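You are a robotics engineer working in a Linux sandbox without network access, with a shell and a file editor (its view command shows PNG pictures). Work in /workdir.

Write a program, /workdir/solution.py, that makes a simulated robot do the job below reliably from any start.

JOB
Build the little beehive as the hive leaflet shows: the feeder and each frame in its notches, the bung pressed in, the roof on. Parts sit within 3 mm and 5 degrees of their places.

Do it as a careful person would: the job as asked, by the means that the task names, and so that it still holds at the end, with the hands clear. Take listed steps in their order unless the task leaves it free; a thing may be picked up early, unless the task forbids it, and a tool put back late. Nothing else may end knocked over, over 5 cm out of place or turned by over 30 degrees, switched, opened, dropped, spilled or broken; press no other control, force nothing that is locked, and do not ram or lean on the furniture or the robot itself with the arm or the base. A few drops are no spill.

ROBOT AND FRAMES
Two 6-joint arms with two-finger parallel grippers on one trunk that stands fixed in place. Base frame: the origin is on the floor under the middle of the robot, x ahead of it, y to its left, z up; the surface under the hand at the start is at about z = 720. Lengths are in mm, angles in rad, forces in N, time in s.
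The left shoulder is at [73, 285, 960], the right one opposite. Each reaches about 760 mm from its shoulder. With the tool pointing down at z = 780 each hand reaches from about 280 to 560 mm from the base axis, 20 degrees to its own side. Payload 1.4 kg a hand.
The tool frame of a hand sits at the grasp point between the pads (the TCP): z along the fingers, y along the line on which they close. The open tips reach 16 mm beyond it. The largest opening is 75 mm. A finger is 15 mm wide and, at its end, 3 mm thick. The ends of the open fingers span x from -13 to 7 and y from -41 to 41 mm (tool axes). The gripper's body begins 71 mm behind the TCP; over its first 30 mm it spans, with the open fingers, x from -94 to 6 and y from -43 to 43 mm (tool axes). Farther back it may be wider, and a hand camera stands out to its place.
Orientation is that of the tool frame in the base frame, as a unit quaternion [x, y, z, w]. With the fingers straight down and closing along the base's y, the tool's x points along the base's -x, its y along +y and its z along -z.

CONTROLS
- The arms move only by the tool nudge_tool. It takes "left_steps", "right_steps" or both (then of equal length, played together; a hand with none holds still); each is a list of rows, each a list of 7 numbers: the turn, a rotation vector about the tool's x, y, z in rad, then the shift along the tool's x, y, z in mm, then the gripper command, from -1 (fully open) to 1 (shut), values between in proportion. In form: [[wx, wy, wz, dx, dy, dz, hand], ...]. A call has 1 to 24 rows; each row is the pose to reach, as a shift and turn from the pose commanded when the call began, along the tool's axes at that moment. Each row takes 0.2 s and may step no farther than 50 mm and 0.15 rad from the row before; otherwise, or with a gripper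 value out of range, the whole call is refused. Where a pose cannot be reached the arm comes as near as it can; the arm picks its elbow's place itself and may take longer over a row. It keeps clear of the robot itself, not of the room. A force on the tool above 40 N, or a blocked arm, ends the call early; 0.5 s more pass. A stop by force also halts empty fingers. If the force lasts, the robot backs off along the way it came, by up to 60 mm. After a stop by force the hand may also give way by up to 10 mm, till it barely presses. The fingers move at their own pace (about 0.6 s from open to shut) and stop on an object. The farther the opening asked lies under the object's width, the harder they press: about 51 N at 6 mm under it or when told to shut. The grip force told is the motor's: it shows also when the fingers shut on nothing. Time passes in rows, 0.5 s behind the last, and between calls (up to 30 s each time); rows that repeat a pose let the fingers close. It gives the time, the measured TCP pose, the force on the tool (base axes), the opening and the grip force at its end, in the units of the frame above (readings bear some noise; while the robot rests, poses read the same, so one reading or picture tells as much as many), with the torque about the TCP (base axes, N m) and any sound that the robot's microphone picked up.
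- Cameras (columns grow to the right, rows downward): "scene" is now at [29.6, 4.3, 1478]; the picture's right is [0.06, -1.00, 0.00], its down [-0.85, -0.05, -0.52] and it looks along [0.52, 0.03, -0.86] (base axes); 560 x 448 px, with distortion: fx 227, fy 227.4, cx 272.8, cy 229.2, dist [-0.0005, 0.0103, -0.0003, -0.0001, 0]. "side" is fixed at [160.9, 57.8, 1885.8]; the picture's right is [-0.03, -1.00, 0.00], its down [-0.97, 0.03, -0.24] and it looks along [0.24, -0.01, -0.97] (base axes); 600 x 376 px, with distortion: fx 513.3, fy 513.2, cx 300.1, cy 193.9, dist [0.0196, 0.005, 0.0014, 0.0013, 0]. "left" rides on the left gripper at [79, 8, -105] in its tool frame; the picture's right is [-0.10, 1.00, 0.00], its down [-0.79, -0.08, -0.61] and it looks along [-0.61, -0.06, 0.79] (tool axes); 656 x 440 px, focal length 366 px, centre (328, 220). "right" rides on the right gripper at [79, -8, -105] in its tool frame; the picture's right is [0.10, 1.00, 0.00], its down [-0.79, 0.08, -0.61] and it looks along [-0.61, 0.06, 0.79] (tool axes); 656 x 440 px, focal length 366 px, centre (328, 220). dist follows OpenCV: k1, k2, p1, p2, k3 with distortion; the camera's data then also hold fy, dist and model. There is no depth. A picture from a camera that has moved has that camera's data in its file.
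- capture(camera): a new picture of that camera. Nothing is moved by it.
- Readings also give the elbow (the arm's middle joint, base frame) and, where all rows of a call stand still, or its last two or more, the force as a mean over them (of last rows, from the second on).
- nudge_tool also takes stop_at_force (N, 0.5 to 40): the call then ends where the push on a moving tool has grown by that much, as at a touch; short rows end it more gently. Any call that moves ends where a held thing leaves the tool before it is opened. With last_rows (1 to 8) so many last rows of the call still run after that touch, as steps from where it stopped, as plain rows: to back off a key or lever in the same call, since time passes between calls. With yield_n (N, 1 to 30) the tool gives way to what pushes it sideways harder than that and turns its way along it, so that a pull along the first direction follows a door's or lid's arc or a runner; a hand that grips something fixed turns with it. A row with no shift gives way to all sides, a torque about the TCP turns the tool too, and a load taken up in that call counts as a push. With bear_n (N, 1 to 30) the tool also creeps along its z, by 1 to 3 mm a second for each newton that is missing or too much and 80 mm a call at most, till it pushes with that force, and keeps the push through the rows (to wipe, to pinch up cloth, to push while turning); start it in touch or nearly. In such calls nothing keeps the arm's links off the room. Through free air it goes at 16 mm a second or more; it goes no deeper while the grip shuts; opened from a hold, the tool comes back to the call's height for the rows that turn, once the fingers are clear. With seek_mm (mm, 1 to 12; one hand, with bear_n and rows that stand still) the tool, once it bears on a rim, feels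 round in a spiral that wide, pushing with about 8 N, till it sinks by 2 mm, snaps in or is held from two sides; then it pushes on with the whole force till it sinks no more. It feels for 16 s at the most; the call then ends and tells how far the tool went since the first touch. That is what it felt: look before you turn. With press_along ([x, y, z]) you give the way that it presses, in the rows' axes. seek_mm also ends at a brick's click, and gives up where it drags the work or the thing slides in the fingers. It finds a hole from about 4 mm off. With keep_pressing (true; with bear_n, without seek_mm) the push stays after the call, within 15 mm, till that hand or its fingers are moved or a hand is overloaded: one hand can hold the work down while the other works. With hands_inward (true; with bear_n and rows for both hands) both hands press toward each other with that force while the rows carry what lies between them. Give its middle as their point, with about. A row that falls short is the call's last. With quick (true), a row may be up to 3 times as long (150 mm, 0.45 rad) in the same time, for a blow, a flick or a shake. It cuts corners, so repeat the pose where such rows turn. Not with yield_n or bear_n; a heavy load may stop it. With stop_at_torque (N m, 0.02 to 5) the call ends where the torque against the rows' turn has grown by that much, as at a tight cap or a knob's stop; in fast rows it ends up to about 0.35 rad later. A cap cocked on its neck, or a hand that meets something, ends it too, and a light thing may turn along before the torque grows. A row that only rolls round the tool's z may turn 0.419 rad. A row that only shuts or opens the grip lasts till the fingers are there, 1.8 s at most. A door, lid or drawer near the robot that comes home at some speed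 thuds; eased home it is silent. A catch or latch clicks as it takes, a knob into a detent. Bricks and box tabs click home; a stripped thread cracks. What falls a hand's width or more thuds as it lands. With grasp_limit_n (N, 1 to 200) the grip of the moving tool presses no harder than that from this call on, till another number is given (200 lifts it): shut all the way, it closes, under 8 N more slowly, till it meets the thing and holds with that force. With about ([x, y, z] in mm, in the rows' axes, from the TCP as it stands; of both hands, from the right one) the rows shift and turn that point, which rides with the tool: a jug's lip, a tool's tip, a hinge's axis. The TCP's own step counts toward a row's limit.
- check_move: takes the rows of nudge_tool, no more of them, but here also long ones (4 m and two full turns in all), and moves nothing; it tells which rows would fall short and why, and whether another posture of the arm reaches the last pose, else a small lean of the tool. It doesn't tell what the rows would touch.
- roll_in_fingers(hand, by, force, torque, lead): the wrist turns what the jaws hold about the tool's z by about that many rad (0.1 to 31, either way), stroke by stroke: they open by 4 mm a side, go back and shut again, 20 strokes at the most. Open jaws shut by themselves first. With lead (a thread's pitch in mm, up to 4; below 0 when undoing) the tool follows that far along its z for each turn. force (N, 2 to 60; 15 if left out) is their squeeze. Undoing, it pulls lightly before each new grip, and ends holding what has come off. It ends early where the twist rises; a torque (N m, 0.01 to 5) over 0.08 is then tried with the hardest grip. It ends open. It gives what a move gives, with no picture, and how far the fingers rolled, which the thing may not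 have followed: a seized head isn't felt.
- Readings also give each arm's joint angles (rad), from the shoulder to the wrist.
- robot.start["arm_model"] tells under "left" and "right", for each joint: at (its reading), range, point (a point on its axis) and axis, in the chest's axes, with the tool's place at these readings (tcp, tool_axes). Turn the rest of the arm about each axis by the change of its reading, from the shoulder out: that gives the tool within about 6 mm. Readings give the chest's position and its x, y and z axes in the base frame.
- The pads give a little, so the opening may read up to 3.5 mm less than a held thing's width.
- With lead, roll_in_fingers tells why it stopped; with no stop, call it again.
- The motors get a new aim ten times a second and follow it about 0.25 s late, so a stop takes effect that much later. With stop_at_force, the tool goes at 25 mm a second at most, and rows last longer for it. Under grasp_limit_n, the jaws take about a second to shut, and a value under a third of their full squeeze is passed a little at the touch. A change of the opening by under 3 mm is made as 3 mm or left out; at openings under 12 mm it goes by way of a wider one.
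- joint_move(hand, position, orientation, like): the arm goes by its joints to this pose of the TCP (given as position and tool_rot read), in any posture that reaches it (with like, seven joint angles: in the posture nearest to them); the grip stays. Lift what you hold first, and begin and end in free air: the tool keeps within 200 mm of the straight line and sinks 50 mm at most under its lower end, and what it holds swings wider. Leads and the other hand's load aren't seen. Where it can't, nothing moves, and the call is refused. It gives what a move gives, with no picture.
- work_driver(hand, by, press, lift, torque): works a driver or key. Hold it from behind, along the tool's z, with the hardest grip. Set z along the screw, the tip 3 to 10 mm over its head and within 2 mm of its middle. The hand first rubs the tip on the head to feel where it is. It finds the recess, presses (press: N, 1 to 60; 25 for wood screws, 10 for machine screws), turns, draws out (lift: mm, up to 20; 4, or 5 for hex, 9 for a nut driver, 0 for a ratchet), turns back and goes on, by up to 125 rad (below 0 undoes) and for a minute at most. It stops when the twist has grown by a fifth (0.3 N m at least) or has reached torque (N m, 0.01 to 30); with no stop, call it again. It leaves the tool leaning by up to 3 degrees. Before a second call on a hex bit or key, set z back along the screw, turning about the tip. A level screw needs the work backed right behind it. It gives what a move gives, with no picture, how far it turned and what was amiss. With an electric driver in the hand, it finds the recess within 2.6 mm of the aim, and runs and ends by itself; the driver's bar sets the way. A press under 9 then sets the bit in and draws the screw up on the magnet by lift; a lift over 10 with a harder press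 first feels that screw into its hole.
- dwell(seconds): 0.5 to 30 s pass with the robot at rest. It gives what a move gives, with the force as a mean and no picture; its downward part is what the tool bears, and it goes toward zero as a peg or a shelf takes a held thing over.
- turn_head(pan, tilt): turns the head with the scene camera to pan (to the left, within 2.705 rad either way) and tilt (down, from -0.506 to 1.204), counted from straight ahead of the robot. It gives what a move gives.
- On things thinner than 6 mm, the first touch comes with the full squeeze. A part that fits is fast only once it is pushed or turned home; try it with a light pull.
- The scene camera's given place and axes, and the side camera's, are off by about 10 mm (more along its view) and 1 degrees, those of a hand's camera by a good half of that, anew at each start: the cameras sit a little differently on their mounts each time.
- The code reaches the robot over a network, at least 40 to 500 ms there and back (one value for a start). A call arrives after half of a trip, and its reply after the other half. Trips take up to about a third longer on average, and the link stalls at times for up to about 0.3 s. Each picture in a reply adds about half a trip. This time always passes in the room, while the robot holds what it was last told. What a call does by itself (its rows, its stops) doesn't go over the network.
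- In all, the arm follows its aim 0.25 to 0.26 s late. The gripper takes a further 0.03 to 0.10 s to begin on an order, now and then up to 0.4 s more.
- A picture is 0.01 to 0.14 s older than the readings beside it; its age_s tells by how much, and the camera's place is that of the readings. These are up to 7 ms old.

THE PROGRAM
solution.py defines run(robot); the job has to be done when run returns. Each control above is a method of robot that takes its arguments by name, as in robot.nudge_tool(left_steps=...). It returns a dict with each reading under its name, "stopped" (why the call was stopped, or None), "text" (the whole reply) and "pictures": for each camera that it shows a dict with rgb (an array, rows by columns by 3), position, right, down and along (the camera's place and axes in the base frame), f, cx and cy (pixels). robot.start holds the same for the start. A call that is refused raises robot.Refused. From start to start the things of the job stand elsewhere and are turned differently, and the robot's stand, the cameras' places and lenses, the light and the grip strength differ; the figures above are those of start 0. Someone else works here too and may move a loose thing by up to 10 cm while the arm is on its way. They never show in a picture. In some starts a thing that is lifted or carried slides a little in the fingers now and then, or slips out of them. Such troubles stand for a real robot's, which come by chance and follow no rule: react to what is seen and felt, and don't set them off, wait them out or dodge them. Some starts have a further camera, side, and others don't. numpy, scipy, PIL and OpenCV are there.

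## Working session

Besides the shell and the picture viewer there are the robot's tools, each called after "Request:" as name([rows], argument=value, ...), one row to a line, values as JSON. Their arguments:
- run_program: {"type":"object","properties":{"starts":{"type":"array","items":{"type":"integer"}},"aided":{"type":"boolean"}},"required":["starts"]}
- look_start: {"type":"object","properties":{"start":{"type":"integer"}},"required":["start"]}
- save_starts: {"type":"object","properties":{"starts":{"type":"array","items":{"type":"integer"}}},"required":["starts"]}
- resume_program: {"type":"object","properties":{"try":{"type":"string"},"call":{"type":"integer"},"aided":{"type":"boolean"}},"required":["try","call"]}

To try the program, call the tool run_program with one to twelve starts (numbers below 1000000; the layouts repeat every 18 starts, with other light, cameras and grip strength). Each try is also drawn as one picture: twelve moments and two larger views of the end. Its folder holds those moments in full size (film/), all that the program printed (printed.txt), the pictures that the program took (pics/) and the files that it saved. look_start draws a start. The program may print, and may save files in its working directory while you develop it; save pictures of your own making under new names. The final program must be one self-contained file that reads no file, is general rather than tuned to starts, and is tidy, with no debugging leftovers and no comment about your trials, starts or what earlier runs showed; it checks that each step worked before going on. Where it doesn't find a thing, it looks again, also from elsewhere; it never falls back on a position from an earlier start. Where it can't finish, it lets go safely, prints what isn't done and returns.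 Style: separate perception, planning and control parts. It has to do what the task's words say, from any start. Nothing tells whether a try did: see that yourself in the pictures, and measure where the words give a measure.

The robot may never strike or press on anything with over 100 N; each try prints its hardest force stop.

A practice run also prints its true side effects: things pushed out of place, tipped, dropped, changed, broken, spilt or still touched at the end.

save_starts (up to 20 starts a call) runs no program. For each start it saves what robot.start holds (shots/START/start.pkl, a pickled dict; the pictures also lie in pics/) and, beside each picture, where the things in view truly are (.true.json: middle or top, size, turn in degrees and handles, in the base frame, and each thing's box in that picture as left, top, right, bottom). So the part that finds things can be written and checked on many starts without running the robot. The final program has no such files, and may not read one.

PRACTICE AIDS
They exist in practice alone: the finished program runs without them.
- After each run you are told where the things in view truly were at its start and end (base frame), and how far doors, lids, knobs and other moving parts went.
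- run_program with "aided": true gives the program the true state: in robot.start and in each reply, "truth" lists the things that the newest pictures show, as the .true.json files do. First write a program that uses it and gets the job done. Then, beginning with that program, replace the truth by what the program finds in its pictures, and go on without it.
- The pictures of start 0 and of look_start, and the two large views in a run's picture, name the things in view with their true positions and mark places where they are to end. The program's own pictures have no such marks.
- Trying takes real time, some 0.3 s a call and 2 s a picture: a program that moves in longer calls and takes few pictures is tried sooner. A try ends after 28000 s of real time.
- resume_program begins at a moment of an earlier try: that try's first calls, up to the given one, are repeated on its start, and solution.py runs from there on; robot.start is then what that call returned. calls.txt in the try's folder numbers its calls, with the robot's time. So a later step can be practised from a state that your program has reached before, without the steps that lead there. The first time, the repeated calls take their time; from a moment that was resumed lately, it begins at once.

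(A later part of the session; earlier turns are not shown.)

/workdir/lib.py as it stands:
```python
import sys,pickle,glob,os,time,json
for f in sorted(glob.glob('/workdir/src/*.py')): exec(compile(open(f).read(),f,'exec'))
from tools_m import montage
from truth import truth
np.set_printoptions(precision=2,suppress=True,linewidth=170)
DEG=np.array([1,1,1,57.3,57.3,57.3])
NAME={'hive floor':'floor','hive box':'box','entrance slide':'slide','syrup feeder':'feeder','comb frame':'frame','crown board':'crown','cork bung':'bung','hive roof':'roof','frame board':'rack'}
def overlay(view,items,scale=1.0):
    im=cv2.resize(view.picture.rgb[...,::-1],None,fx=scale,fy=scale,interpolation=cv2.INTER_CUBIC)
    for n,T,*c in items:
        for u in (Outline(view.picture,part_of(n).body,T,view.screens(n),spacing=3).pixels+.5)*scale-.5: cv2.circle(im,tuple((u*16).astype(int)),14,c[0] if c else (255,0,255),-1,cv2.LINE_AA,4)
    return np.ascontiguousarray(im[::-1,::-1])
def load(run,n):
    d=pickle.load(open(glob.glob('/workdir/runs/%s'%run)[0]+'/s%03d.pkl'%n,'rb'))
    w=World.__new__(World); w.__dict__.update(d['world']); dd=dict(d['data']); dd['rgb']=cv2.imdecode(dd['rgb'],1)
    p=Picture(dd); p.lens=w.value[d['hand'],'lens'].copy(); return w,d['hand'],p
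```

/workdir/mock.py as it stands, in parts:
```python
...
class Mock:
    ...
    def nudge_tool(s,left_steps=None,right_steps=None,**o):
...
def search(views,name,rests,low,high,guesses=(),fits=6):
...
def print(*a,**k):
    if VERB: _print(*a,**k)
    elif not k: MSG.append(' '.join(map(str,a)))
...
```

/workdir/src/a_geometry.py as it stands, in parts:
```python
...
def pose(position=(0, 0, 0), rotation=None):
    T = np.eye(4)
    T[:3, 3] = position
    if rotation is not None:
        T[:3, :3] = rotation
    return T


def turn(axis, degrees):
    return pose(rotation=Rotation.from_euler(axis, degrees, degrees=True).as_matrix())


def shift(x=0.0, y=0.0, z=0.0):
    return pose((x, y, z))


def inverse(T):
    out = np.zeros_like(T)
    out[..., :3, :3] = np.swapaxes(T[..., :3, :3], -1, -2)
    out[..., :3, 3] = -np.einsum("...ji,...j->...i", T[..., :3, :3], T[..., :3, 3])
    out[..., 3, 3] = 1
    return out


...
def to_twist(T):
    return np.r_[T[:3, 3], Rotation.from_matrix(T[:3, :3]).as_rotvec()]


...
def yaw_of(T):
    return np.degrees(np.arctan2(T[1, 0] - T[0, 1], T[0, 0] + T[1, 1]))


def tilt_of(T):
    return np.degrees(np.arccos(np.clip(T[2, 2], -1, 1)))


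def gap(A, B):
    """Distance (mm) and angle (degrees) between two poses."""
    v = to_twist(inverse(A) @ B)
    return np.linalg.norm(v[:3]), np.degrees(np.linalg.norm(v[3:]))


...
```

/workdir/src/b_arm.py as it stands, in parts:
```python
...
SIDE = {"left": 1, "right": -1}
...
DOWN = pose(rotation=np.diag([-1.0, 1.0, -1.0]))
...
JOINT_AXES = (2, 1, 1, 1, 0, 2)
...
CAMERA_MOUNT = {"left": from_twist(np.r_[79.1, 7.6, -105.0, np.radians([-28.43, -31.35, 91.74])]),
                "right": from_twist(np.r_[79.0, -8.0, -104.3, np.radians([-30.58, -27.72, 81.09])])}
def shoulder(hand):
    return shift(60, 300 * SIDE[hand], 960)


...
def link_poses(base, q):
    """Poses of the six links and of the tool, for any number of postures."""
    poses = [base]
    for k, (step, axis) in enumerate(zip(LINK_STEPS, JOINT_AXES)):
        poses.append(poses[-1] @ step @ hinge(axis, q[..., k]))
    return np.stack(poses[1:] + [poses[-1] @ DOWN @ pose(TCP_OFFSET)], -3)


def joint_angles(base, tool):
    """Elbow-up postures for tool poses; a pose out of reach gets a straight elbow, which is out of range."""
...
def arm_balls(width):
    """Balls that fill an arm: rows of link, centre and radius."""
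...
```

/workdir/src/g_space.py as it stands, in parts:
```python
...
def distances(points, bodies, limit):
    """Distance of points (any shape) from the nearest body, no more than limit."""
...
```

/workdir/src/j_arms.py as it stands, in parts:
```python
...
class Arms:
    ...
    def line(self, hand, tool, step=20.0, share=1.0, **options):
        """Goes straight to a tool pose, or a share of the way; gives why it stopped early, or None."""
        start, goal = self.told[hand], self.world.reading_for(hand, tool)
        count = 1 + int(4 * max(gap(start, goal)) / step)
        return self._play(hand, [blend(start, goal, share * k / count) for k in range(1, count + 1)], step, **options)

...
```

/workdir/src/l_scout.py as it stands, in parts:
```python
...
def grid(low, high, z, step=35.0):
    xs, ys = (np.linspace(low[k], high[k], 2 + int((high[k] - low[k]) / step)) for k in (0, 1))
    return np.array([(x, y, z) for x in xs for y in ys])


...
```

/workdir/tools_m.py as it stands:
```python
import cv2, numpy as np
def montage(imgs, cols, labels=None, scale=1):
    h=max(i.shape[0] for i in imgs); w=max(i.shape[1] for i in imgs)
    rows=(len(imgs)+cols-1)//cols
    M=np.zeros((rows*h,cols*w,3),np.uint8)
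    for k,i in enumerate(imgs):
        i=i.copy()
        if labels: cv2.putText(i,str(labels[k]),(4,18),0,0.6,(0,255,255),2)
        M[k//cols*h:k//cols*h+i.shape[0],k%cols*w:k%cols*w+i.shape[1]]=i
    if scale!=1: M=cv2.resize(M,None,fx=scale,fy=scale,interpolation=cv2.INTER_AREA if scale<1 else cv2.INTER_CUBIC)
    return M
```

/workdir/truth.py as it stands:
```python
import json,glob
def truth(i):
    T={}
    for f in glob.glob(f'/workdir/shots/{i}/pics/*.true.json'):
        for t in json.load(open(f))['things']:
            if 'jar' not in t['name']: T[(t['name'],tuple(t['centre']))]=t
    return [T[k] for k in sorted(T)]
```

```bash
cd /workdir && cat > t9.py <<'EOF'
from lib import *
h='left'
for run in ('014_start1','014_start2'):
    D=pickle.load(open('runs/%s/D.pkl'%run,'rb'))
    for tag,C,M,F,T,qq,st,t in D:
        q=joint_angles(shoulder(h),M); L=link_poses(shoulder(h),q); p=M[:3,3]
        tau=np.array([L[k][:3,a]@(np.cross(p-L[k][:3,3],F)/1000+T) for k,a in enumerate(JOINT_AXES)])
        lead=joint_angles(shoulder(h),C)-q
        print('%-6s t%.0f'%(tag,t),M[:3,3].round(1),'F',np.round(F,0),'lead°',np.degrees(lead).round(1),'tau',-tau.round(2),'STOP'*bool(st))
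    print()
EOF
python t9.py | sed 's/  */ /g'
```

```text
free t3 [328.3 109.3 786.6] F [-2. 1. 0.] lead° [ 0.3 0.4 -0.5 0.2 -0.2 -0.3] tau [ 0.18 -0.32 -0.94 -0.63 0. 0.03] 
touch t6 [331.1 108.4 734.6] F [-3. 2. 13.] lead° [ 0.1 3.2 0.4 -3.5 0. -0.1] tau [-0.15 3.23 0.25 -1.32 0.05 0.1 ] 
touch2 t7 [330.6 108. 735.8] F [-1. 1. 4.] lead° [ 0.1 1. 0. -1. -0. 0. ] tau [-0.24 0.74 -0.19 -0.54 -0.06 0.03] 
f4 t8 [330.9 108.4 735.6] F [-2. 0. 6.] lead° [-0. 0.8 0.5 -1.8 1. 0. ] tau [ 0.11 1.47 0.2 -0.5 0.19 -0.05] 
f8 t10 [331.1 108.4 735.2] F [-0. 1. 9.] lead° [ 0. 1.7 0.9 -3.4 1.8 -0. ] tau [-0.13 2.77 1.1 -0.41 0.15 0.04] 
f14 t12 [331.6 109.1 734.6] F [-1. 1. 15.] lead° [ 0. 3. 1.4 -5.7 3.1 -0. ] tau [ 0.03 4.49 1.56 -0.85 0.4 -0.01] 
f20 t13 [331.5 109.4 733.6] F [-2. -1. 22.] lead° [ 0.2 4.5 1.3 -7.4 4.3 -0.2] tau [ 0.43 6.68 2.63 -0.98 0.66 -0.06] 
f10 t15 [331.4 109.3 734.8] F [-2. 1. 11.] lead° [ 0.1 2.4 0.5 -3.5 2. -0.1] tau [ 0.12 3.16 0.89 -0.78 0.23 0.03] 
f0 t16 [329.4 108.7 736.7] F [-1. 1. -1.] lead° [ 0.1 0.2 -0.1 -0.3 -0.1 0. ] tau [-0.05 -0.49 -0.54 -0.2 -0.05 0.02] 
free t18 [329.9 109.8 783.8] F [ 1. 0. -2.] lead° [ 0.1 -0.7 0.5 -0.3 -0.1 0.1] tau [-0.23 -0.34 0.03 0.23 -0.2 0.01] 
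free t20 [322.6 110.7 783.6] F [ 2. -1. -0.] lead° [-0.2 -0.3 0.4 -0.7 0.4 0.1] tau [-0.06 0.33 0.84 0.48 0. -0.09] 
touch t23 [324.2 109. 738.4] F [-10. 5. 31.] lead° [ 0.1 5.6 0.5 -6. -0.1 0.3] tau [ 0.38 6.98 0.5 -1.28 -0.22 0.17] 
touch2 t25 [324.3 108.8 740.4] F [-2. 0. 9.] lead° [ 0.1 1.4 0.2 -1.7 -0.1 0.3] tau [ 0.37 2.27 0.72 -0.11 0.05 0.03] 
f4 t26 [323. 108. 740.6] F [ 1. -1. 4.] lead° [ 0.2 0.9 0.8 1.8 -1. -0.1] tau [ 0.13 1.3 1.09 0.41 -0.03 -0. ] 
f8 t28 [322.6 107.8 740.3] F [2. 0. 6.] lead° [ 0.1 1.6 1.6 3.8 -1.6 -0.1] tau [-0.36 1.98 1.54 0.55 -0.27 0.05] 
f14 t29 [322.7 107.9 740.3] F [ 1. -0. 6.] lead° [ 0. 3. 2.4 7.5 -3.2 -0.1] tau [-0.2 2.09 1.61 0.51 -0.24 0.04] 
f20 t30 [322.7 107.9 740.3] F [ 1. -1. 6.] lead° [ 0. 4.3 3.2 11.2 -4.7 -0. ] tau [ 0.03 2.11 1.76 0.64 -0.1 -0. ] 
f10 t32 [336.3 101.5 750.3] F [-0. 0. -2.] lead° [ 0.2 3.7 1. 8.8 -3.5 0.4] tau [ 0.11 -0.61 -0.5 -0.18 0.1 0.05] 
f0 t34 [371.1 81.1 777.4] F [ 1. -0. -1.] lead° [ 0.4 3.7 0.4 9.6 -3.6 0.8] tau [-0.18 -0.08 0.16 0.1 -0.07 -0. ] 
free t36 [362.3 85. 821.8] F [ 1. -1. -0.] lead° [ 0.9 4.9 -1.6 11.1 -3.7 0.6] tau [-0.08 0.03 0.43 0.27 0.01 -0.06] 
free t39 [370.1 89.9 825.6] F [-2. -1. 0.] lead° [ 1.1 8.2 -1.8 8.6 0.5 -1.2] tau [ 0.51 -0.07 -0.41 -0.25 0.14 0.03] 
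touch t42 [385.6 82.8 757. ] F [-1. 0. 1.] lead° [ 1.3 7. 1. 6.6 0.5 -1.5] tau [ 0.2 0.17 -0.24 -0.23 0.15 0.06] 
touch2 t44 [427.5 57.8 804.9] F [1. 0. 0.] lead° [ 1. 7. -0.4 7.5 -0. -1.7] tau [-0.26 0.25 0.38 0.19 -0.09 0.01] 
f4 t46 [446.5 53.7 841.7] F [ 1. 1. -2.] lead° [ 0.7 7. -1.1 8.2 0.3 -1.1] tau [-0.59 -0.54 -0.15 0.01 -0.32 0.02] 
f8 t48 [435.9 68.4 824.5] F [ 0. -1. 1.] lead° [ 0.9 7.7 -0.6 8.2 -0. -1.6] tau [ 0.21 0.44 0.49 0.2 0.17 -0.08] 
f14 t50 [410.7 95. 793.1] F [-1. 1. 2.] lead° [ 1. 7.4 -0.1 7.7 0.2 -1.5] tau [-0.15 0.44 -0.17 -0.24 0.05 0.01] 
f20 t52 [387.9 119.6 771.9] F [-1. -1. 2.] lead° [ 1.1 7.5 0.3 8.7 0.9 -1.3] tau [ 0.5 0.49 0.07 -0.13 0.08 0.1 ] 
f10 t54 [423.8 79.2 805.4] F [ 0. 1. -1.] lead° [ 1.2 6.6 -0.3 7.3 -0.6 -1.3] tau [-0.35 -0.53 -0.36 -0.11 -0.24 0.02] 
f0 t57 [456. 39.9 864.7] F [ 1. -1. -1.] lead° [ 0.9 7.3 -1.9 8.3 -0.7 -1.1] tau [ 0.05 -0.41 0.06 0.07 -0.11 -0. ] 
free t59 [369.6 87.6 824.6] F [-0. -1. -0.] lead° [ 1.3 7.7 -1.4 8.5 0.8 -1.6] tau [ 0.35 -0.1 -0.11 -0.02 0.13 0. ] 
touch t62 [383.6 81. 770.2] F [-1. 0. -1.] lead° [ 0.3 7.2 1. 6.3 -1.8 -0.7] tau [ 0.04 -0.42 -0.56 -0.27 0.03 -0.03] 
bear t66 [388.9 78. 736.5] F [-4. 5. 18.] lead° [-0. -0.4 5.1 7.2 -1.1 -0. ] tau [-0.55 5.19 0.75 -1.44 0.08 0.14] 
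after t68 [388.9 78. 736.5] F [-6. 4. 18.] lead° [-0. -0.4 5.1 7.2 -1.1 -0. ] tau [-0.07 5.14 0.48 -1.65 0.25 0.11] 
free t69 [393. 76.4 767.3] F [ 2. -1. -0.] lead° [-0.1 -3.1 -2.8 7.8 -0. -0. ] tau [-0.13 0.17 0.63 0.41 -0.02 0. ] 

free t2 [331.6 108.8 786.6] F [-0. -0. 1.] lead° [ 0.1 0.2 -0.1 0.4 -0.2 -0.4] tau [ 0.18 0.12 -0.06 -0.15 0.07 0.02] 
touch t5 [331.4 108.9 735.9] F [-2. 2. 15.] lead° [-0.1 3.4 0.4 -3.6 0.3 -0. ] tau [-0.27 4.03 0.96 -1.16 0.16 0.03] 
touch2 t6 [331.3 108.3 736.8] F [ 1. -0. 4.] lead° [ 0.1 0.9 0.1 -1. 0.1 0.1] tau [-0.1 1.13 0.64 -0.08 0. -0.02] 
f4 t8 [331.8 109.3 736.7] F [1. 0. 4.] lead° [-0.1 1. 0.1 -1.4 1. 0. ] tau [-0.24 1.24 0.72 -0.07 0. -0. ] 
f8 t9 [331.9 109.5 736.3] F [ 0. -0. 10.] lead° [-0.1 1.9 0.5 -2.9 1.9 0.1] tau [-0.04 3.24 1.54 -0.29 0.25 -0.02] 
f14 t11 [331.7 109.6 735.8] F [-1. 1. 15.] lead° [ 0.1 3.6 0.4 -4.6 3.3 -0. ] tau [ 0.06 4.2 1.35 -0.93 0.46 -0.02] 
f20 t12 [331.9 110.1 735.3] F [-4. 1. 21.] lead° [ 0.1 4.8 1.1 -7.2 4.7 -0.1] tau [ 0.59 5.62 1.21 -1.69 0.82 0.01] 
f10 t14 [331.1 108.9 735.9] F [-1. 1. 10.] lead° [ 0.3 2.7 0. -3. 2.1 -0.1] tau [-0.19 2.79 0.67 -0.86 0.17 0.06] 
f0 t16 [330.5 108.7 737.1] F [-1. 1. 1.] lead° [ 0.1 0.2 -0.3 0.1 -0.2 -0.1] tau [-0.1 0.25 -0.18 -0.22 -0.02 0.02] 
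free t17 [328.9 110. 783.4] F [-0. 0. -0.] lead° [ 0. -0.4 -0.2 0.3 0.1 0.1] tau [ 0.16 -0.17 -0.22 -0.1 0.03 0.06] 
free t19 [322.7 110.2 782.3] F [ 2. -0. -1.] lead° [-0.2 -0.4 -0.1 0.3 0.5 0.1] tau [-0.25 0.11 0.61 0.4 -0.1 -0.02] 
touch t22 [325.1 108.7 736.7] F [-2. 1. 2.] lead° [0. 0. 0. 0. 0. 0.] tau [ 0.07 0.08 -0.62 -0.44 0.01 -0.02] STOP
touch2 t23 [324.7 108. 736.3] F [-2. 1. 7.] lead° [ 0.2 1. 0. -1. -0.1 -0. ] tau [ 0.17 1.51 0.18 -0.21 0.05 0. ] 
f4 t25 [324.2 108.4 736. ] F [-0. 0. 5.] lead° [-0. 0.8 0.6 2.3 -0.9 -0.1] tau [-0.03 1.37 0.7 0.18 -0.11 0.02] 
f8 t26 [323.8 108.3 736. ] F [ 2. -1. 3.] lead° [-0.1 1.8 1.1 4.8 -1.7 -0.1] tau [-0.1 1.51 1.55 0.7 -0.13 -0.09] 
f14 t27 [324. 108.6 735.9] F [ 0. -1. 5.] lead° [-0.1 3.1 1.9 8.7 -3.1 -0. ] tau [ 0.25 1.69 1.37 0.51 -0.02 -0.07] 
f20 t28 [323.8 108.4 735.9] F [ 2. -1. 5.] lead° [-0.1 4.5 2.5 12.9 -4.6 -0.1] tau [-0.03 1.97 1.77 0.73 -0.11 -0.08] 
f10 t30 [337.3 101.3 743.4] F [-0. 1. -1.] lead° [ 0.2 3. 1.2 9.4 -3.6 0.1] tau [-0.18 -0.38 -0.4 -0.16 -0.02 -0. ] 
f0 t32 [372. 80.2 771.9] F [ 1. -0. -1.] lead° [ 0.2 3.3 0.3 10.2 -3.2 0.8] tau [ 0.04 -0.12 0.14 0.08 0.07 -0.02] 
free t33 [362.3 84.2 819.5] F [ 1. -1. -2.] lead° [ 1. 4.3 -1.5 11.3 -3.8 0.2] tau [ 0.11 -0.36 -0.03 0.08 0.12 -0.03] 
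free t37 [370.7 88. 824.7] F [-2. 0. 1.] lead° [ 1.3 8.3 -2.4 9.9 0.6 -1.6] tau [ 0.41 0.07 -0.49 -0.39 0.2 0.08] 
touch t40 [385.7 81.4 756.4] F [-2. 1. 0.] lead° [ 1.3 7. 0.5 7.6 0.9 -1.9] tau [ 0.14 -0.32 -0.71 -0.39 0.05 0.08] 
touch2 t42 [430.2 57.6 805.2] F [ 4. -1. -0.] lead° [ 0.6 7.1 -0.9 9. 0.4 -1.5] tau [-0.52 0.46 1.46 0.79 -0.28 -0.15] 
f4 t43 [448.1 52.8 841.7] F [ 1. -0. -0.] lead° [ 0.9 7.2 -1.7 9.3 0.1 -1.9] tau [-0.18 -0.07 0.26 0.15 -0.08 -0.05] 
f8 t45 [435.5 68.9 822.4] F [-1. 1. 0.] lead° [ 0.8 7.7 -1.3 9.1 0.4 -1.7] tau [-0. -0.09 -0.51 -0.3 0.03 0.06] 
f14 t47 [412.6 93.9 789.3] F [-0. 0. 0.] lead° [ 0.9 6.9 -0.3 9. 0.9 -1.9] tau [ 0.02 0.08 0. -0.02 0.02 -0.02] 
f20 t49 [384. 121.6 765.1] F [-0. -0. 0.] lead° [ 1.1 6.8 0.3 8.7 1.1 -1.8] tau [ 0.08 0.11 0.04 0. 0.07 -0.03] 
f10 t52 [425.5 78.4 804.1] F [-0. 0. -1.] lead° [ 1. 6.5 -0.7 8.5 0.1 -1.5] tau [-0.02 -0.38 -0.43 -0.2 -0.05 0.06] 
f0 t54 [461.6 38.8 869.1] F [ 1. -0. -0.] lead° [ 0.8 7.4 -1.8 9.3 -0.4 -1.3] tau [-0.1 -0.08 0.28 0.17 -0.09 -0.02] 
free t56 [371.1 88.2 827.6] F [-1. 1. 0.] lead° [ 1. 8.3 -1.9 9. 1.2 -1.7] tau [-0.01 0.07 -0.22 -0.18 0.04 0.05] 
touch t59 [385.2 78.9 768.3] F [0. 1. 1.] lead° [ 0.2 6.9 0.8 7.3 -1.5 -1.1] tau [-0.3 0.16 0.06 -0.05 -0.08 -0.02] 
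bear t63 [390.4 76.7 736.3] F [-6. 4. 19.] lead° [ 0.1 -0.1 4.5 8.4 -1.2 -0.4] tau [ 0.07 5.26 0.47 -1.61 0.25 0.14] 
after t65 [390.4 76.7 736.3] F [-5. 4. 18.] lead° [ 0.1 -0.1 4.5 8.4 -1.2 -0.4] tau [-0.2 5.41 0.81 -1.37 0.12 0.13] 
free t66 [394.3 74.1 766.4] F [ 0. -0. -0.] lead° [-0. -3.5 -2.4 7.6 0.1 -0.1] tau [0.09 0.06 0.17 0.12 0.01 0.01] 
```

```bash
cd /workdir && cat > t9.py <<'EOF'
from lib import *
h='left'
D=pickle.load(open('runs/014_start1/D.pkl','rb'))
for tag,C,M,F,T,qq,st,t in D[10:18]:
    q=joint_angles(shoulder(h),M); qc=joint_angles(shoulder(h),C)
    print(tag,q,qc,qq,C[:3,3],(C@CAMERA_MOUNT[h])[:3,3])
L=link_poses(shoulder(h),joint_angles(shoulder(h),D[14][1])); print(L[:,:3,3])
EOF
python t9.py; python - <<'EOF'
import pickle
s=pickle.load(open('/workdir/shots/0/start.pkl','rb'))
import pprint; print(s.keys()); pprint.pprint(s['arm_model']['left'],width=200,compact=True)
EOF
```

```text
free [-0.68  0.34  2.31  0.17  0.26  0.64] [-0.68  0.33  2.31  0.15  0.27  0.64] [0.681, 0.335, 0.0, 2.306, 0.164, 1.834, 0.635] [323.24 110.   784.5 ] [207.17 117.6  846.23]
touch [-0.69  0.49  2.34 -0.04  0.27  0.63] [-0.68  0.59  2.35 -0.14  0.27  0.64] [0.686, 0.494, 0.0, 2.339, -0.038, 1.843, 0.632] [323.24 110.   712.5 ] [207.17 117.6  774.23]
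touch2 [-0.69  0.49  2.34 -0.03  0.27  0.63] [-0.69  0.51  2.34 -0.06  0.27  0.63] [0.688, 0.487, 0.0, 2.335, -0.028, 1.845, 0.628] [324.2 109.  733.4] [208.1  117.03 795.02]
f4 [-0.69  0.49  2.33 -0.02  0.27  0.63] [-0.69  0.5   2.35  0.01  0.26  0.63] [0.689, 0.489, 0.0, 2.332, -0.017, 1.841, 0.628] [308.5  117.81 732.15] [196.63 124.96 801.24]
f8 [-0.69  0.49  2.33 -0.01  0.26  0.63] [-0.69  0.52  2.35  0.06  0.24  0.63] [0.689, 0.49, 0.0, 2.328, -0.012, 1.836, 0.63] [292.45 127.   725.12] [185.23 132.5  801.37]
f14 [-0.69  0.49  2.33 -0.01  0.26  0.63] [-0.69  0.54  2.37  0.12  0.21  0.63] [0.689, 0.49, 0.0, 2.328, -0.012, 1.836, 0.63] [268.06 141.05 716.92] [168.65 143.43 803.23]
f20 [-0.69  0.49  2.33 -0.01  0.26  0.63] [-0.69  0.57  2.38  0.19  0.18  0.63] [0.689, 0.49, 0.0, 2.328, -0.012, 1.836, 0.63] [243.52 155.22 711.55] [152.82 153.79 807.  ]
f10 [-0.69  0.46  2.34 -0.08  0.29  0.62] [-0.69  0.53  2.36  0.08  0.23  0.63] [0.691, 0.461, 0.0, 2.34, -0.073, 1.861, 0.621] [284.35 131.66 722.07] [179.63 136.2  801.77]
[[  60.    300.    960.  ]
 [  75.45  287.3   960.  ]
 [ 176.59  204.22 1189.27]
 [ 271.49  126.26  968.94]
 [ 283.45  116.44  896.58]
 [ 283.45  116.44  896.58]
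 [ 292.45  127.    725.12]]
dict_keys(['stopped', 'text', 't', 'left_position', 'left_tool_rot', 'left_force', 'left_wrist_torque', 'left_width', 'left_grasp_force', 'left_joint angles', 'left_elbow', 'right_position', 'right_tool_rot', 'right_force', 'right_wrist_torque', 'right_width', 'right_grasp_force', 'right_joint angles', 'right_elbow', 'chest position', 'chest axes', 'head pan, tilt', 'pictures', 'arm_model'])
{'at': [0.83898, 0.43982, 0.0, 1.26746, 1.4214, 1.57272, 0.83654],
 'axis': [[0.0, 0.0, -1.0], [0.744, 0.6682, 0.0], [0.0, 0.0, 0.0], [0.744, 0.6682, 0.0], [0.744, 0.6682, 0.0], [0.6682, -0.7439, 0.0127], [-0.0099, 0.0082, 0.9999]],
 'point': [[60.0, 300.0, -40.9], [73.3, 285.1, 0.0], [73.3, 285.1, 0.0], [148.5, 201.5, 238.9], [316.1, 14.8, 264.9], [343.2, -15.3, 191.4], [317.1, 13.8, 155.6]],
 'range': [[-2.58309, 3.01942], [-1.53589, 2.05949], [0.0, 0.0], [0.03491, 3.05433], [-1.53589, 1.53589], [0.03491, 3.10669], [-2.05949, 2.05949]],
 'slides': [False, False, False, False, False, False, False],
 'tcp': [274.4, 12.9, 24.2],
 'tool_axes': [[-0.9999, 0.0024, -0.0099], [0.0025, 1.0, -0.0082], [0.0099, -0.0082, -0.9999]]}
```

```bash
cd /workdir && cat > dev_k.py <<'EOF'
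import pickle
def run(robot):
    r=robot.start; D=[]
    def M(r,h): return pose(r[h+'_position'],Rotation.from_quat(r[h+'_tool_rot']).as_matrix())
    def rows(C,Gs): return [[*map(float,v[3:]),*map(float,v[:3]),-1.0] for v in (to_twist(inverse(C)@G) for G in Gs)]
    for h,q in (('left',(1.0,-0.5,1.75,1.3,0,0)),):
        C=M(r,h); G=link_poses(shoulder(h),np.array(q))[-1]; n=int(max(gap(C,G)[0]/40,gap(C,G)[1]/7))+1
        q0=joint_angles(shoulder(h),C)
        r=robot.nudge_tool(**{h+'_steps':rows(C,link_poses(shoulder(h),np.linspace(q0,q,21)[1:])[:,-1])})
    h='right'; C=M(r,h)
    for R in (turn('y',-25),turn('y',0),turn('z',60)@turn('y',-25)):
      for y in (0,-100,-200,-300,-370,-440,-520):
        for z in (735,770,810,850):
            Gs=[shift(420,y*.7-60,880)@R@DOWN]+[shift(x,y,z)@R@DOWN for x in np.arange(340,160,-8.)]
            try: a=robot.check_move(right_steps=rows(C,Gs)); D.append((Gs,{k:v for k,v in a.items() if k!='pictures'}))
            except robot.Refused as e: D.append((Gs,str(e)))
    print(D[1][1])
    pickle.dump(D,open('D.pkl','wb'))
EOF
cat src/a_geometry.py src/b_arm.py dev_k.py > solution.py; python -m py_compile solution.py
```

```text
(no output)
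```

Request:
run_program(starts=[0])

```text
start 0: the program ran to its end; ended at 21 s after 85 calls; force stops 0; side effects: none; picture: runs/015_start0/film.png
truly, at the start (base frame, mm): hive box middle [395.0, 395.0, 782.0], turned -93.0 degrees; entrance slide middle [560.0, -445.0, 731.0], turned -170.0 degrees; comb frame middle [431.0, -137.0, 776.0], turned -92.0 degrees; comb frame middle [430.0, -171.0, 776.0], turned -92.0 degrees; comb frame middle [429.0, -205.0, 776.0], turned -92.0 degrees; comb frame middle [428.0, -239.0, 776.0], turned -92.0 degrees; comb frame middle [427.0, -273.0, 776.0], turned -92.0 degrees; syrup feeder middle [429.0, -413.0, 770.0], turned -54.0 degrees; crown board middle [590.0, -242.0, 743.0], turned -92.0 degrees; hive roof middle [581.0, 384.0, 763.0], turned -93.0 degrees; cork bung middle [319.0, -428.0, 731.0], turned 175.0 degrees; hive floor middle [495.0, 50.0, 739.0], turned -90.0 degrees; frame board middle [509.0, -270.0, 767.0], turned -92.0 degrees; bottled plums jar middle [313.0, -670.0, 1003.0], turned -176.0 degrees; bottled plums jar middle [436.0, -670.0, 1003.0], turned 168.0 degrees
truly, at the end (base frame, mm): hive box middle [395.0, 395.0, 782.0], turned -93.0 degrees; entrance slide middle [560.0, -445.0, 731.0], turned -170.0 degrees; comb frame middle [431.0, -137.0, 776.0], turned -92.0 degrees; comb frame middle [430.0, -171.0, 776.0], turned -92.0 degrees; comb frame middle [429.0, -205.0, 776.0], turned -92.0 degrees; comb frame middle [428.0, -239.0, 776.0], turned -92.0 degrees; comb frame middle [427.0, -273.0, 776.0], turned -92.0 degrees; syrup feeder middle [429.0, -413.0, 770.0], turned -54.0 degrees; crown board middle [590.0, -242.0, 743.0], turned -92.0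 degrees; hive roof middle [581.0, 384.0, 763.0], turned -93.0 degrees; cork bung middle [319.0, -428.0, 731.0], turned 175.0 degrees; frame board middle [509.0, -270.0, 767.0], turned -92.0 degrees; bottled plums jar middle [313.0, -670.0, 1003.0], turned -176.0 degrees; bottled plums jar middle [436.0, -670.0, 1003.0], turned 168.0 degrees
{'stopped': None, 'text': "right hand would fall short: row 7, 8, 9, 10, 11, 12, 13, 14, 15, 16, 17, 18, 19, 20, 21, 22, 23, 24 (row 7: the arm would meet the robot's body; short by 8.0 mm and 0.0 rad; no clear posture reaches the last pose from here)", 'right hand would fall short': "row 7, 8, 9, 10, 11, 12, 13, 14, 15, 16, 17, 18, 19, 20, 21, 22, 23, 24 (row 7: the arm would meet the robot's body; short by 8.0 mm and 0.0 rad; no clear posture reaches the last pose from here)"}
```

```bash
cd /workdir && cat > t9.py <<'EOF'
from lib import *
import re
h='right'
D=pickle.load(open('runs/015_start0/D.pkl','rb'))
for Gs,a in D:
    t=a if isinstance(a,str) else a['text']
    m=re.search(r'\(row (\d+): ([^;]*)',t)
    if not m or 'body' not in m.group(2): continue
    G=Gs[int(m.group(1))-1]; q=joint_angles(shoulder(h),G); L=link_poses(shoulder(h),q)
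    balls=arm_balls(75); pts=np.einsum('nij,nj->ni',L[balls[:,0].astype(int)][:,:3,:3],balls[:,1:4])+L[balls[:,0].astype(int)][:,:3,3]
    d=distances(pts,[(TRUNK,pose())],200.)-balls[:,4]; d[balls[:,0]==1]=999; k=d.argmin()
    print(m.group(1),G[:3,3],'t%d y%d'%(tilt_of(G@DOWN),yaw_of(G@DOWN)),'gap %.0f'%d[k],pts[k].round(),balls[k].round())
EOF
python t9.py
```

```text
7 [300.   0. 735.] t24 y0 gap 37 [171.  -8. 810.] [   6.   85.   -8. -122.   19.]
7 [300.   0. 770.] t24 y0 gap 37 [171.  -8. 845.] [   6.   85.   -8. -122.   19.]
21 [188.   0. 810.] t24 y0 gap -39 [ 59.  -8. 885.] [   6.   85.   -8. -122.   19.]
24 [164.   0. 850.] t24 y0 gap -59 [ 35.  -8. 925.] [   6.   85.   -8. -122.   19.]
7 [ 300. -100.  735.] t24 y0 gap 37 [ 171. -108.  810.] [   6.   85.   -8. -122.   19.]
7 [ 300. -100.  770.] t24 y0 gap 37 [ 171. -108.  845.] [   6.   85.   -8. -122.   19.]
21 [ 188. -100.  810.] t24 y0 gap -39 [  59. -108.  885.] [   6.   85.   -8. -122.   19.]
23 [ 172. -100.  850.] t24 y0 gap -2 [ 43. -92. 925.] [   6.   85.    8. -122.   19.]
7 [ 300. -200.  735.] t24 y0 gap 37 [ 171. -208.  810.] [   6.   85.   -8. -122.   19.]
7 [ 300. -200.  770.] t24 y0 gap 37 [ 171. -208.  845.] [   6.   85.   -8. -122.   19.]
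16 [ 228. -200.  810.] t24 y0 gap -35 [  99. -208.  885.] [   6.   85.   -8. -122.   19.]
23 [ 172. -200.  850.] t24 y0 gap 1 [  43. -208.  925.] [   6.   85.   -8. -122.   19.]
7 [ 300. -300.  735.] t24 y0 gap 37 [ 171. -308.  810.] [   6.   85.   -8. -122.   19.]
7 [ 300. -300.  770.] t24 y0 gap 37 [ 171. -308.  845.] [   6.   85.   -8. -122.   19.]
14 [ 244. -300.  810.] t24 y0 gap -19 [ 115. -308.  885.] [   6.   85.   -8. -122.   19.]
13 [ 252. -300.  850.] t24 y0 gap 2 [ 123. -308.  925.] [   6.   85.   -8. -122.   19.]
7 [ 300. -370.  735.] t24 y0 gap 37 [ 171. -378.  810.] [   6.   85.   -8. -122.   19.]
7 [ 300. -370.  770.] t24 y0 gap 37 [ 171. -378.  845.] [   6.   85.   -8. -122.   19.]
15 [ 236. -370.  810.] t24 y0 gap -27 [ 107. -362.  885.] [   6.   85.    8. -122.   19.]
23 [ 172. -370.  850.] t24 y0 gap 1 [  43. -378.  925.] [   6.   85.   -8. -122.   19.]
20 [ 196. -440.  735.] t24 y0 gap 33 [  67. -432.  810.] [   6.   85.    8. -122.   19.]
20 [ 196. -440.  770.] t24 y0 gap 33 [  67. -432.  845.] [   6.   85.    8. -122.   19.]
21 [ 188. -440.  810.] t24 y0 gap 33 [  59. -432.  885.] [   6.   85.    8. -122.   19.]
23 [ 172. -440.  850.] t24 y0 gap 21 [ 147. -392.  909.] [  6.  -2.  48. -64.  13.]
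12 [260.   0. 735.] t0 y0 gap 41 [175.  -8. 857.] [   6.   85.   -8. -122.   19.]
24 [164.   0. 770.] t0 y0 gap -32 [ 79.  -8. 892.] [   6.   85.   -8. -122.   19.]
24 [164.   0. 810.] t0 y0 gap -15 [ 79.  -8. 932.] [   6.   85.   -8. -122.   19.]
24 [164.   0. 850.] t0 y0 gap -15 [ 79.  -8. 972.] [   6.   85.   -8. -122.   19.]
12 [ 260. -100.  735.] t0 y0 gap 41 [ 175. -108.  857.] [   6.   85.   -8. -122.   19.]
24 [ 164. -100.  770.] t0 y0 gap -32 [  79. -108.  892.] [   6.   85.   -8. -122.   19.]
24 [ 164. -100.  810.] t0 y0 gap -2 [ 79. -92. 932.] [   6.   85.    8. -122.   19.]
24 [ 164. -100.  850.] t0 y0 gap -2 [ 79. -92. 972.] [   6.   85.    8. -122.   19.]
12 [ 260. -200.  735.] t0 y0 gap 41 [ 175. -208.  857.] [   6.   85.   -8. -122.   19.]
22 [ 180. -200.  770.] t0 y0 gap -32 [  95. -208.  892.] [   6.   85.   -8. -122.   19.]
24 [ 164. -200.  810.] t0 y0 gap 8 [  79. -208.  932.] [   6.   85.   -8. -122.   19.]
24 [ 164. -200.  850.] t0 y0 gap 39 [ 166. -152.  914.] [  6.  -2.  48. -64.  13.]
12 [ 260. -300.  735.] t0 y0 gap 41 [ 175. -308.  857.] [   6.   85.   -8. -122.   19.]
20 [ 196. -300.  770.] t0 y0 gap -23 [ 111. -308.  892.] [   6.   85.   -8. -122.   19.]
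17 [ 220. -300.  810.] t0 y0 gap 15 [ 135. -308.  932.] [   6.   85.   -8. -122.   19.]
17 [ 220. -300.  850.] t0 y0 gap 51 [ 135. -308.  972.] [   6.   85.   -8. -122.   19.]
12 [ 260. -370.  735.] t0 y0 gap 41 [ 175. -378.  857.] [   6.   85.   -8. -122.   19.]
22 [ 180. -370.  770.] t0 y0 gap -32 [  95. -362.  892.] [   6.   85.    8. -122.   19.]
24 [ 164. -370.  810.] t0 y0 gap 8 [  79. -378.  932.] [   6.   85.   -8. -122.   19.]
24 [ 164. -370.  850.] t0 y0 gap 39 [ 166. -322.  914.] [  6.  -2.  48. -64.  13.]
24 [ 164. -440.  735.] t0 y0 gap 33 [  79. -432.  857.] [   6.   85.    8. -122.   19.]
24 [ 164. -440.  770.] t0 y0 gap 33 [  79. -432.  892.] [   6.   85.    8. -122.   19.]
24 [ 164. -440.  810.] t0 y0 gap 39 [ 166. -392.  874.] [  6.  -2.  48. -64.  13.]
24 [ 164. -440.  850.] t0 y0 gap 40 [ 166. -392.  914.] [  6.  -2.  48. -64.  13.]
16 [228.   0. 735.] t24 y59 gap 23 [ 157. -107.  810.] [   6.   85.    8. -122.   19.]
16 [228.   0. 770.] t24 y59 gap 23 [ 157. -107.  845.] [   6.   85.    8. -122.   19.]
16 [228.   0. 810.] t24 y59 gap 23 [ 157. -107.  885.] [   6.   85.    8. -122.   19.]
19 [204.   0. 850.] t24 y59 gap 7 [ 133. -107.  925.] [   6.   85.    8. -122.   19.]
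16 [ 228. -100.  735.] t24 y59 gap 23 [ 157. -207.  810.] [   6.   85.    8. -122.   19.]
16 [ 228. -100.  770.] t24 y59 gap 23 [ 157. -207.  845.] [   6.   85.    8. -122.   19.]
16 [ 228. -100.  810.] t24 y59 gap 23 [ 157. -207.  885.] [   6.   85.    8. -122.   19.]
19 [ 204. -100.  850.] t24 y59 gap 7 [ 133. -207.  925.] [   6.   85.    8. -122.   19.]
16 [ 228. -200.  735.] t24 y59 gap 23 [ 157. -307.  810.] [   6.   85.    8. -122.   19.]
16 [ 228. -200.  770.] t24 y59 gap 23 [ 157. -307.  845.] [   6.   85.    8. -122.   19.]
16 [ 228. -200.  810.] t24 y59 gap 23 [ 157. -307.  885.] [   6.   85.    8. -122.   19.]
19 [ 204. -200.  850.] t24 y59 gap 7 [ 133. -307.  925.] [   6.   85.    8. -122.   19.]
16 [ 228. -300.  735.] t24 y59 gap 31 [ 157. -407.  810.] [   6.   85.    8. -122.   19.]
16 [ 228. -300.  770.] t24 y59 gap 31 [ 157. -407.  845.] [   6.   85.    8. -122.   19.]
16 [ 228. -300.  810.] t24 y59 gap 31 [ 157. -407.  885.] [   6.   85.    8. -122.   19.]
19 [ 204. -300.  850.] t24 y59 gap 19 [ 133. -407.  925.] [   6.   85.    8. -122.   19.]
16 [ 228. -370.  735.] t24 y59 gap 46 [ 173. -368.  794.] [  6.  -2.  48. -64.  13.]
16 [ 228. -370.  770.] t24 y59 gap 45 [ 173. -368.  829.] [  6.  -2.  48. -64.  13.]
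16 [ 228. -370.  810.] t24 y59 gap 45 [ 173. -368.  869.] [  6.  -2.  48. -64.  13.]
19 [ 204. -370.  850.] t24 y59 gap 22 [ 149. -368.  909.] [  6.  -2.  48. -64.  13.]
16 [ 228. -440.  735.] t24 y59 gap 67 [ 186. -415.  806.] [  6. -31.  48. -64.  13.]
16 [ 228. -440.  770.] t24 y59 gap 67 [ 186. -415.  841.] [  6. -31.  48. -64.  13.]
16 [ 228. -440.  810.] t24 y59 gap 67 [ 186. -415.  881.] [  6. -31.  48. -64.  13.]
19 [ 204. -440.  850.] t24 y59 gap 48 [ 162. -415.  921.] [  6. -31.  48. -64.  13.]
```

View /workdir/runs/014_start1/film.png

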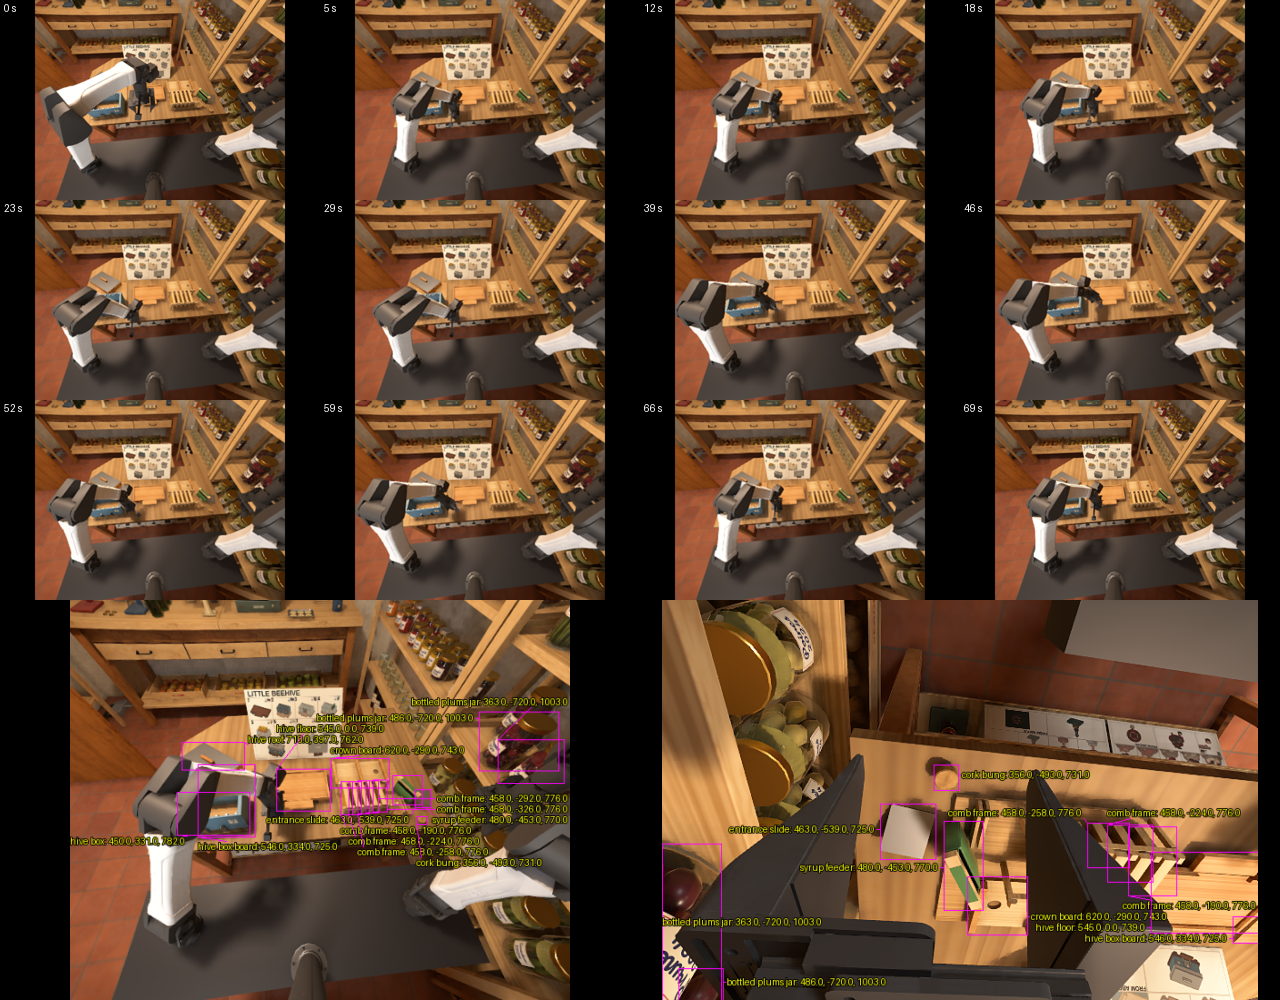

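```bash
cd /workdir && cat > dev_k.py <<'EOF'
import pickle
def run(robot):
    r=robot.start; D=[]
    def M(r,h): return pose(r[h+'_position'],Rotation.from_quat(r[h+'_tool_rot']).as_matrix())
    def rows(C,Gs): return [[*map(float,v[3:]),*map(float,v[:3]),-1.0] for v in (to_twist(inverse(C)@G) for G in Gs)]
    C={h:M(r,h) for h in SIDE}; Q={h:joint_angles(shoulder(h),shift(430,SIDE[h]*220,900)@turn('y',-25)@DOWN) for h in SIDE}
    def go(qs):
        a={}
        for h in SIDE:
            Gs=link_poses(shoulder(h),qs[h])[:,-1]; a[h+'_steps']=rows(C[h],Gs); C[h]=Gs[-1]
        r=robot.nudge_tool(**a)
        D.append({h:(qs[h][-1],r[h+'_joint angles']) for h in SIDE})
    go({h:np.linspace(joint_angles(shoulder(h),C[h]),Q[h],17)[1:] for h in SIDE})
    s=0
    for d in [.25]*6+[-.25]*8+[.25]*6+[0,0]+[-1,-1,1,1,-2,2,-.5,.5]:
        s+=d; go({h:(Q[h]+np.radians(s))[None] for h in SIDE})
    pickle.dump(D,open('D.pkl','wb'))
EOF
cat src/a_geometry.py src/b_arm.py dev_k.py > solution.py; python -m py_compile solution.py
```

```text
(no output)
```

Request:
run_program(starts=[3,5])

```text
start 3: the program ran to its end; ended at 35 s after 31 calls; force stops 0; side effects: none; picture: runs/016_start3/film.png
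truly, at the start (base frame, mm): hive box middle [305.0, 473.0, 782.0], turned 73.0 degrees; entrance slide middle [419.0, -412.0, 728.0], turned -3.0 degrees; comb frame middle [334.0, -129.0, 776.0], turned -91.0 degrees; comb frame middle [334.0, -163.0, 776.0], turned -91.0 degrees; comb frame middle [333.0, -197.0, 776.0], turned -91.0 degrees; comb frame middle [333.0, -231.0, 776.0], turned -91.0 degrees; comb frame middle [333.0, -265.0, 776.0], turned -91.0 degrees; syrup feeder middle [332.0, -299.0, 776.0], turned -91.0 degrees; crown board middle [495.0, -230.0, 743.0], turned -91.0 degrees; hive roof middle [555.0, 420.0, 760.0], turned 94.0 degrees; cork bung middle [242.0, -464.0, 731.0], turned 63.0 degrees; frame board middle [415.0, -260.0, 767.0], turned -91.0 degrees; hive floor middle [395.0, 50.0, 739.0], turned -90.0 degrees; bottled plums jar middle [336.0, -670.0, 1003.0], turned 168.0 degrees; hive box board middle [388.0, 375.0, 725.0], turned -91.0 degrees; hive leaflet middle [688.0, 33.0, 853.0], turned -91.0 degrees
truly, at the end (base frame, mm): hive box middle [305.0, 473.0, 782.0], turned 73.0 degrees; entrance slide middle [419.0, -412.0, 728.0], turned -3.0 degrees; comb frame middle [334.0, -129.0, 776.0], turned -91.0 degrees; comb frame middle [334.0, -163.0, 776.0], turned -91.0 degrees; comb frame middle [333.0, -197.0, 776.0], turned -91.0 degrees; comb frame middle [333.0, -231.0, 776.0], turned -91.0 degrees; comb frame middle [333.0, -265.0, 776.0], turned -91.0 degrees; syrup feeder middle [332.0, -299.0, 776.0], turned -91.0 degrees; crown board middle [495.0, -230.0, 743.0], turned -91.0 degrees; hive roof middle [555.0, 420.0, 760.0], turned 94.0 degrees; cork bung middle [242.0, -464.0, 731.0], turned 63.0 degrees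; frame board middle [415.0, -260.0, 767.0], turned -91.0 degrees; hive box board middle [388.0, 375.0, 725.0], turned -91.0 degrees; hive floor middle [395.0, 50.0, 739.0], turned -90.0 degrees; hive leaflet middle [688.0, 33.0, 853.0], turned -91.0 degrees

start 5: the program ran to its end; ended at 34 s after 31 calls; force stops 0; side effects: none; picture: runs/016_start5/film.png
truly, at the start (base frame, mm): hive box middle [393.0, 348.0, 782.0], turned -91.0 degrees; entrance slide middle [371.0, -523.0, 725.0], turned 166.0 degrees; comb frame middle [445.0, -193.0, 776.0], turned -91.0 degrees; comb frame middle [444.0, -227.0, 776.0], turned -91.0 degrees; comb frame middle [443.0, -261.0, 776.0], turned -91.0 degrees; comb frame middle [443.0, -295.0, 776.0], turned -91.0 degrees; comb frame middle [442.0, -329.0, 776.0], turned -91.0 degrees; syrup feeder middle [540.0, -517.0, 766.0], turned -176.0 degrees; crown board middle [666.0, -336.0, 743.0], turned -5.0 degrees; hive roof middle [632.0, 374.0, 763.0], turned 164.0 degrees; cork bung middle [646.0, -185.0, 741.0], turned -10.0 degrees; frame board middle [524.0, -324.0, 767.0], turned -91.0 degrees; hive floor middle [495.0, 0.0, 739.0], turned -90.0 degrees; bottled plums jar middle [313.0, -720.0, 1003.0], turned -176.0 degrees; bottled plums jar middle [436.0, -720.0, 1003.0], turned 168.0 degrees; hive box board middle [489.0, 347.0, 725.0], turned -91.0 degrees
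truly, at the end (base frame, mm): hive box middle [393.0, 348.0, 782.0], turned -91.0 degrees; entrance slide middle [371.0, -523.0, 725.0], turned 166.0 degrees; comb frame middle [445.0, -193.0, 776.0], turned -91.0 degrees; comb frame middle [444.0, -227.0, 776.0], turned -91.0 degrees; comb frame middle [443.0, -261.0, 776.0], turned -91.0 degrees; comb frame middle [443.0, -295.0, 776.0], turned -91.0 degrees; comb frame middle [442.0, -329.0, 776.0], turned -91.0 degrees; syrup feeder middle [540.0, -517.0, 766.0], turned -176.0 degrees; crown board middle [666.0, -336.0, 743.0], turned -5.0 degrees; hive roof middle [632.0, 374.0, 763.0], turned 164.0 degrees; cork bung middle [646.0, -185.0, 741.0], turned -10.0 degrees; frame board middle [524.0, -324.0, 767.0], turned -91.0 degrees; hive box board middle [489.0, 347.0, 725.0], turned -91.0 degrees; hive floor middle [495.0, 0.0, 739.0], turned -90.0 degrees; hive leaflet middle [790.0, 0.0, 853.0], turned -90.0 degrees
```

```bash
cd /workdir && cat > t9.py <<'EOF'
import pickle,numpy as np,matplotlib
matplotlib.use('Agg')
import matplotlib.pyplot as plt
fig,ax=plt.subplots(2,3,figsize=(13,6.5))
for run in ('016_start3','016_start5'):
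    D=pickle.load(open('runs/%s/D.pkl'%run,'rb'))
    for h in ('left','right'):
        c=np.array([d[h][0] for d in D]); a=np.array([d[h][1] for d in D]); q=np.c_[-a[:,0],a[:,1],a[:,3],a[:,4],a[:,5]-np.pi/2,a[:,6]]
        for k in range(6): ax.flat[k].plot(np.degrees(q[:,k]-c[0,k]),'.-',lw=.7)
for k in range(6): ax.flat[k].plot(np.degrees(c[:,k]-c[0,k]),'k'); ax.flat[k].grid()
plt.tight_layout(); plt.savefig('v/o.png',dpi=90)
EOF
python t9.py
```

```text
Traceback (most recent call last):
  File "/workdir/t9.py", line 1, in <module>
    import pickle,numpy as np,matplotlib
ModuleNotFoundError: No module named 'matplotlib'
```

```bash
cd /workdir && cat > t9.py <<'EOF'
import pickle,numpy as np,cv2
im=np.full((640,1260,3),255,np.uint8); cols=[(255,0,0),(0,160,0),(0,0,255),(200,0,200)]; n=0
def P(k,i,v): return (int(k%3*420+10+i*13),int(k//3*320+200-v*90))
for run in ('016_start3','016_start5'):
    D=pickle.load(open('runs/%s/D.pkl'%run,'rb'))
    for h in ('left','right'):
        c=np.array([d[h][0] for d in D]); a=np.array([d[h][1] for d in D]); q=np.c_[-a[:,0],a[:,1],a[:,3],a[:,4],a[:,5]-np.pi/2,a[:,6]]
        for k in range(6): cv2.polylines(im,[np.array([P(k,i,v) for i,v in enumerate(np.degrees(q[:,k]-c[0,k]))])],False,cols[n],1,cv2.LINE_AA)
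        n+=1
for k in range(6):
    cv2.polylines(im,[np.array([P(k,i,v) for i,v in enumerate(np.degrees(c[:,k]-c[0,k]))])],False,(0,0,0),2,cv2.LINE_AA)
    for v in (-1,0,1): cv2.line(im,P(k,0,v),P(k,30,v),(190,190,190))
cv2.imwrite('v/o.png',im)
EOF
python t9.py
```

```text
(no output)
```

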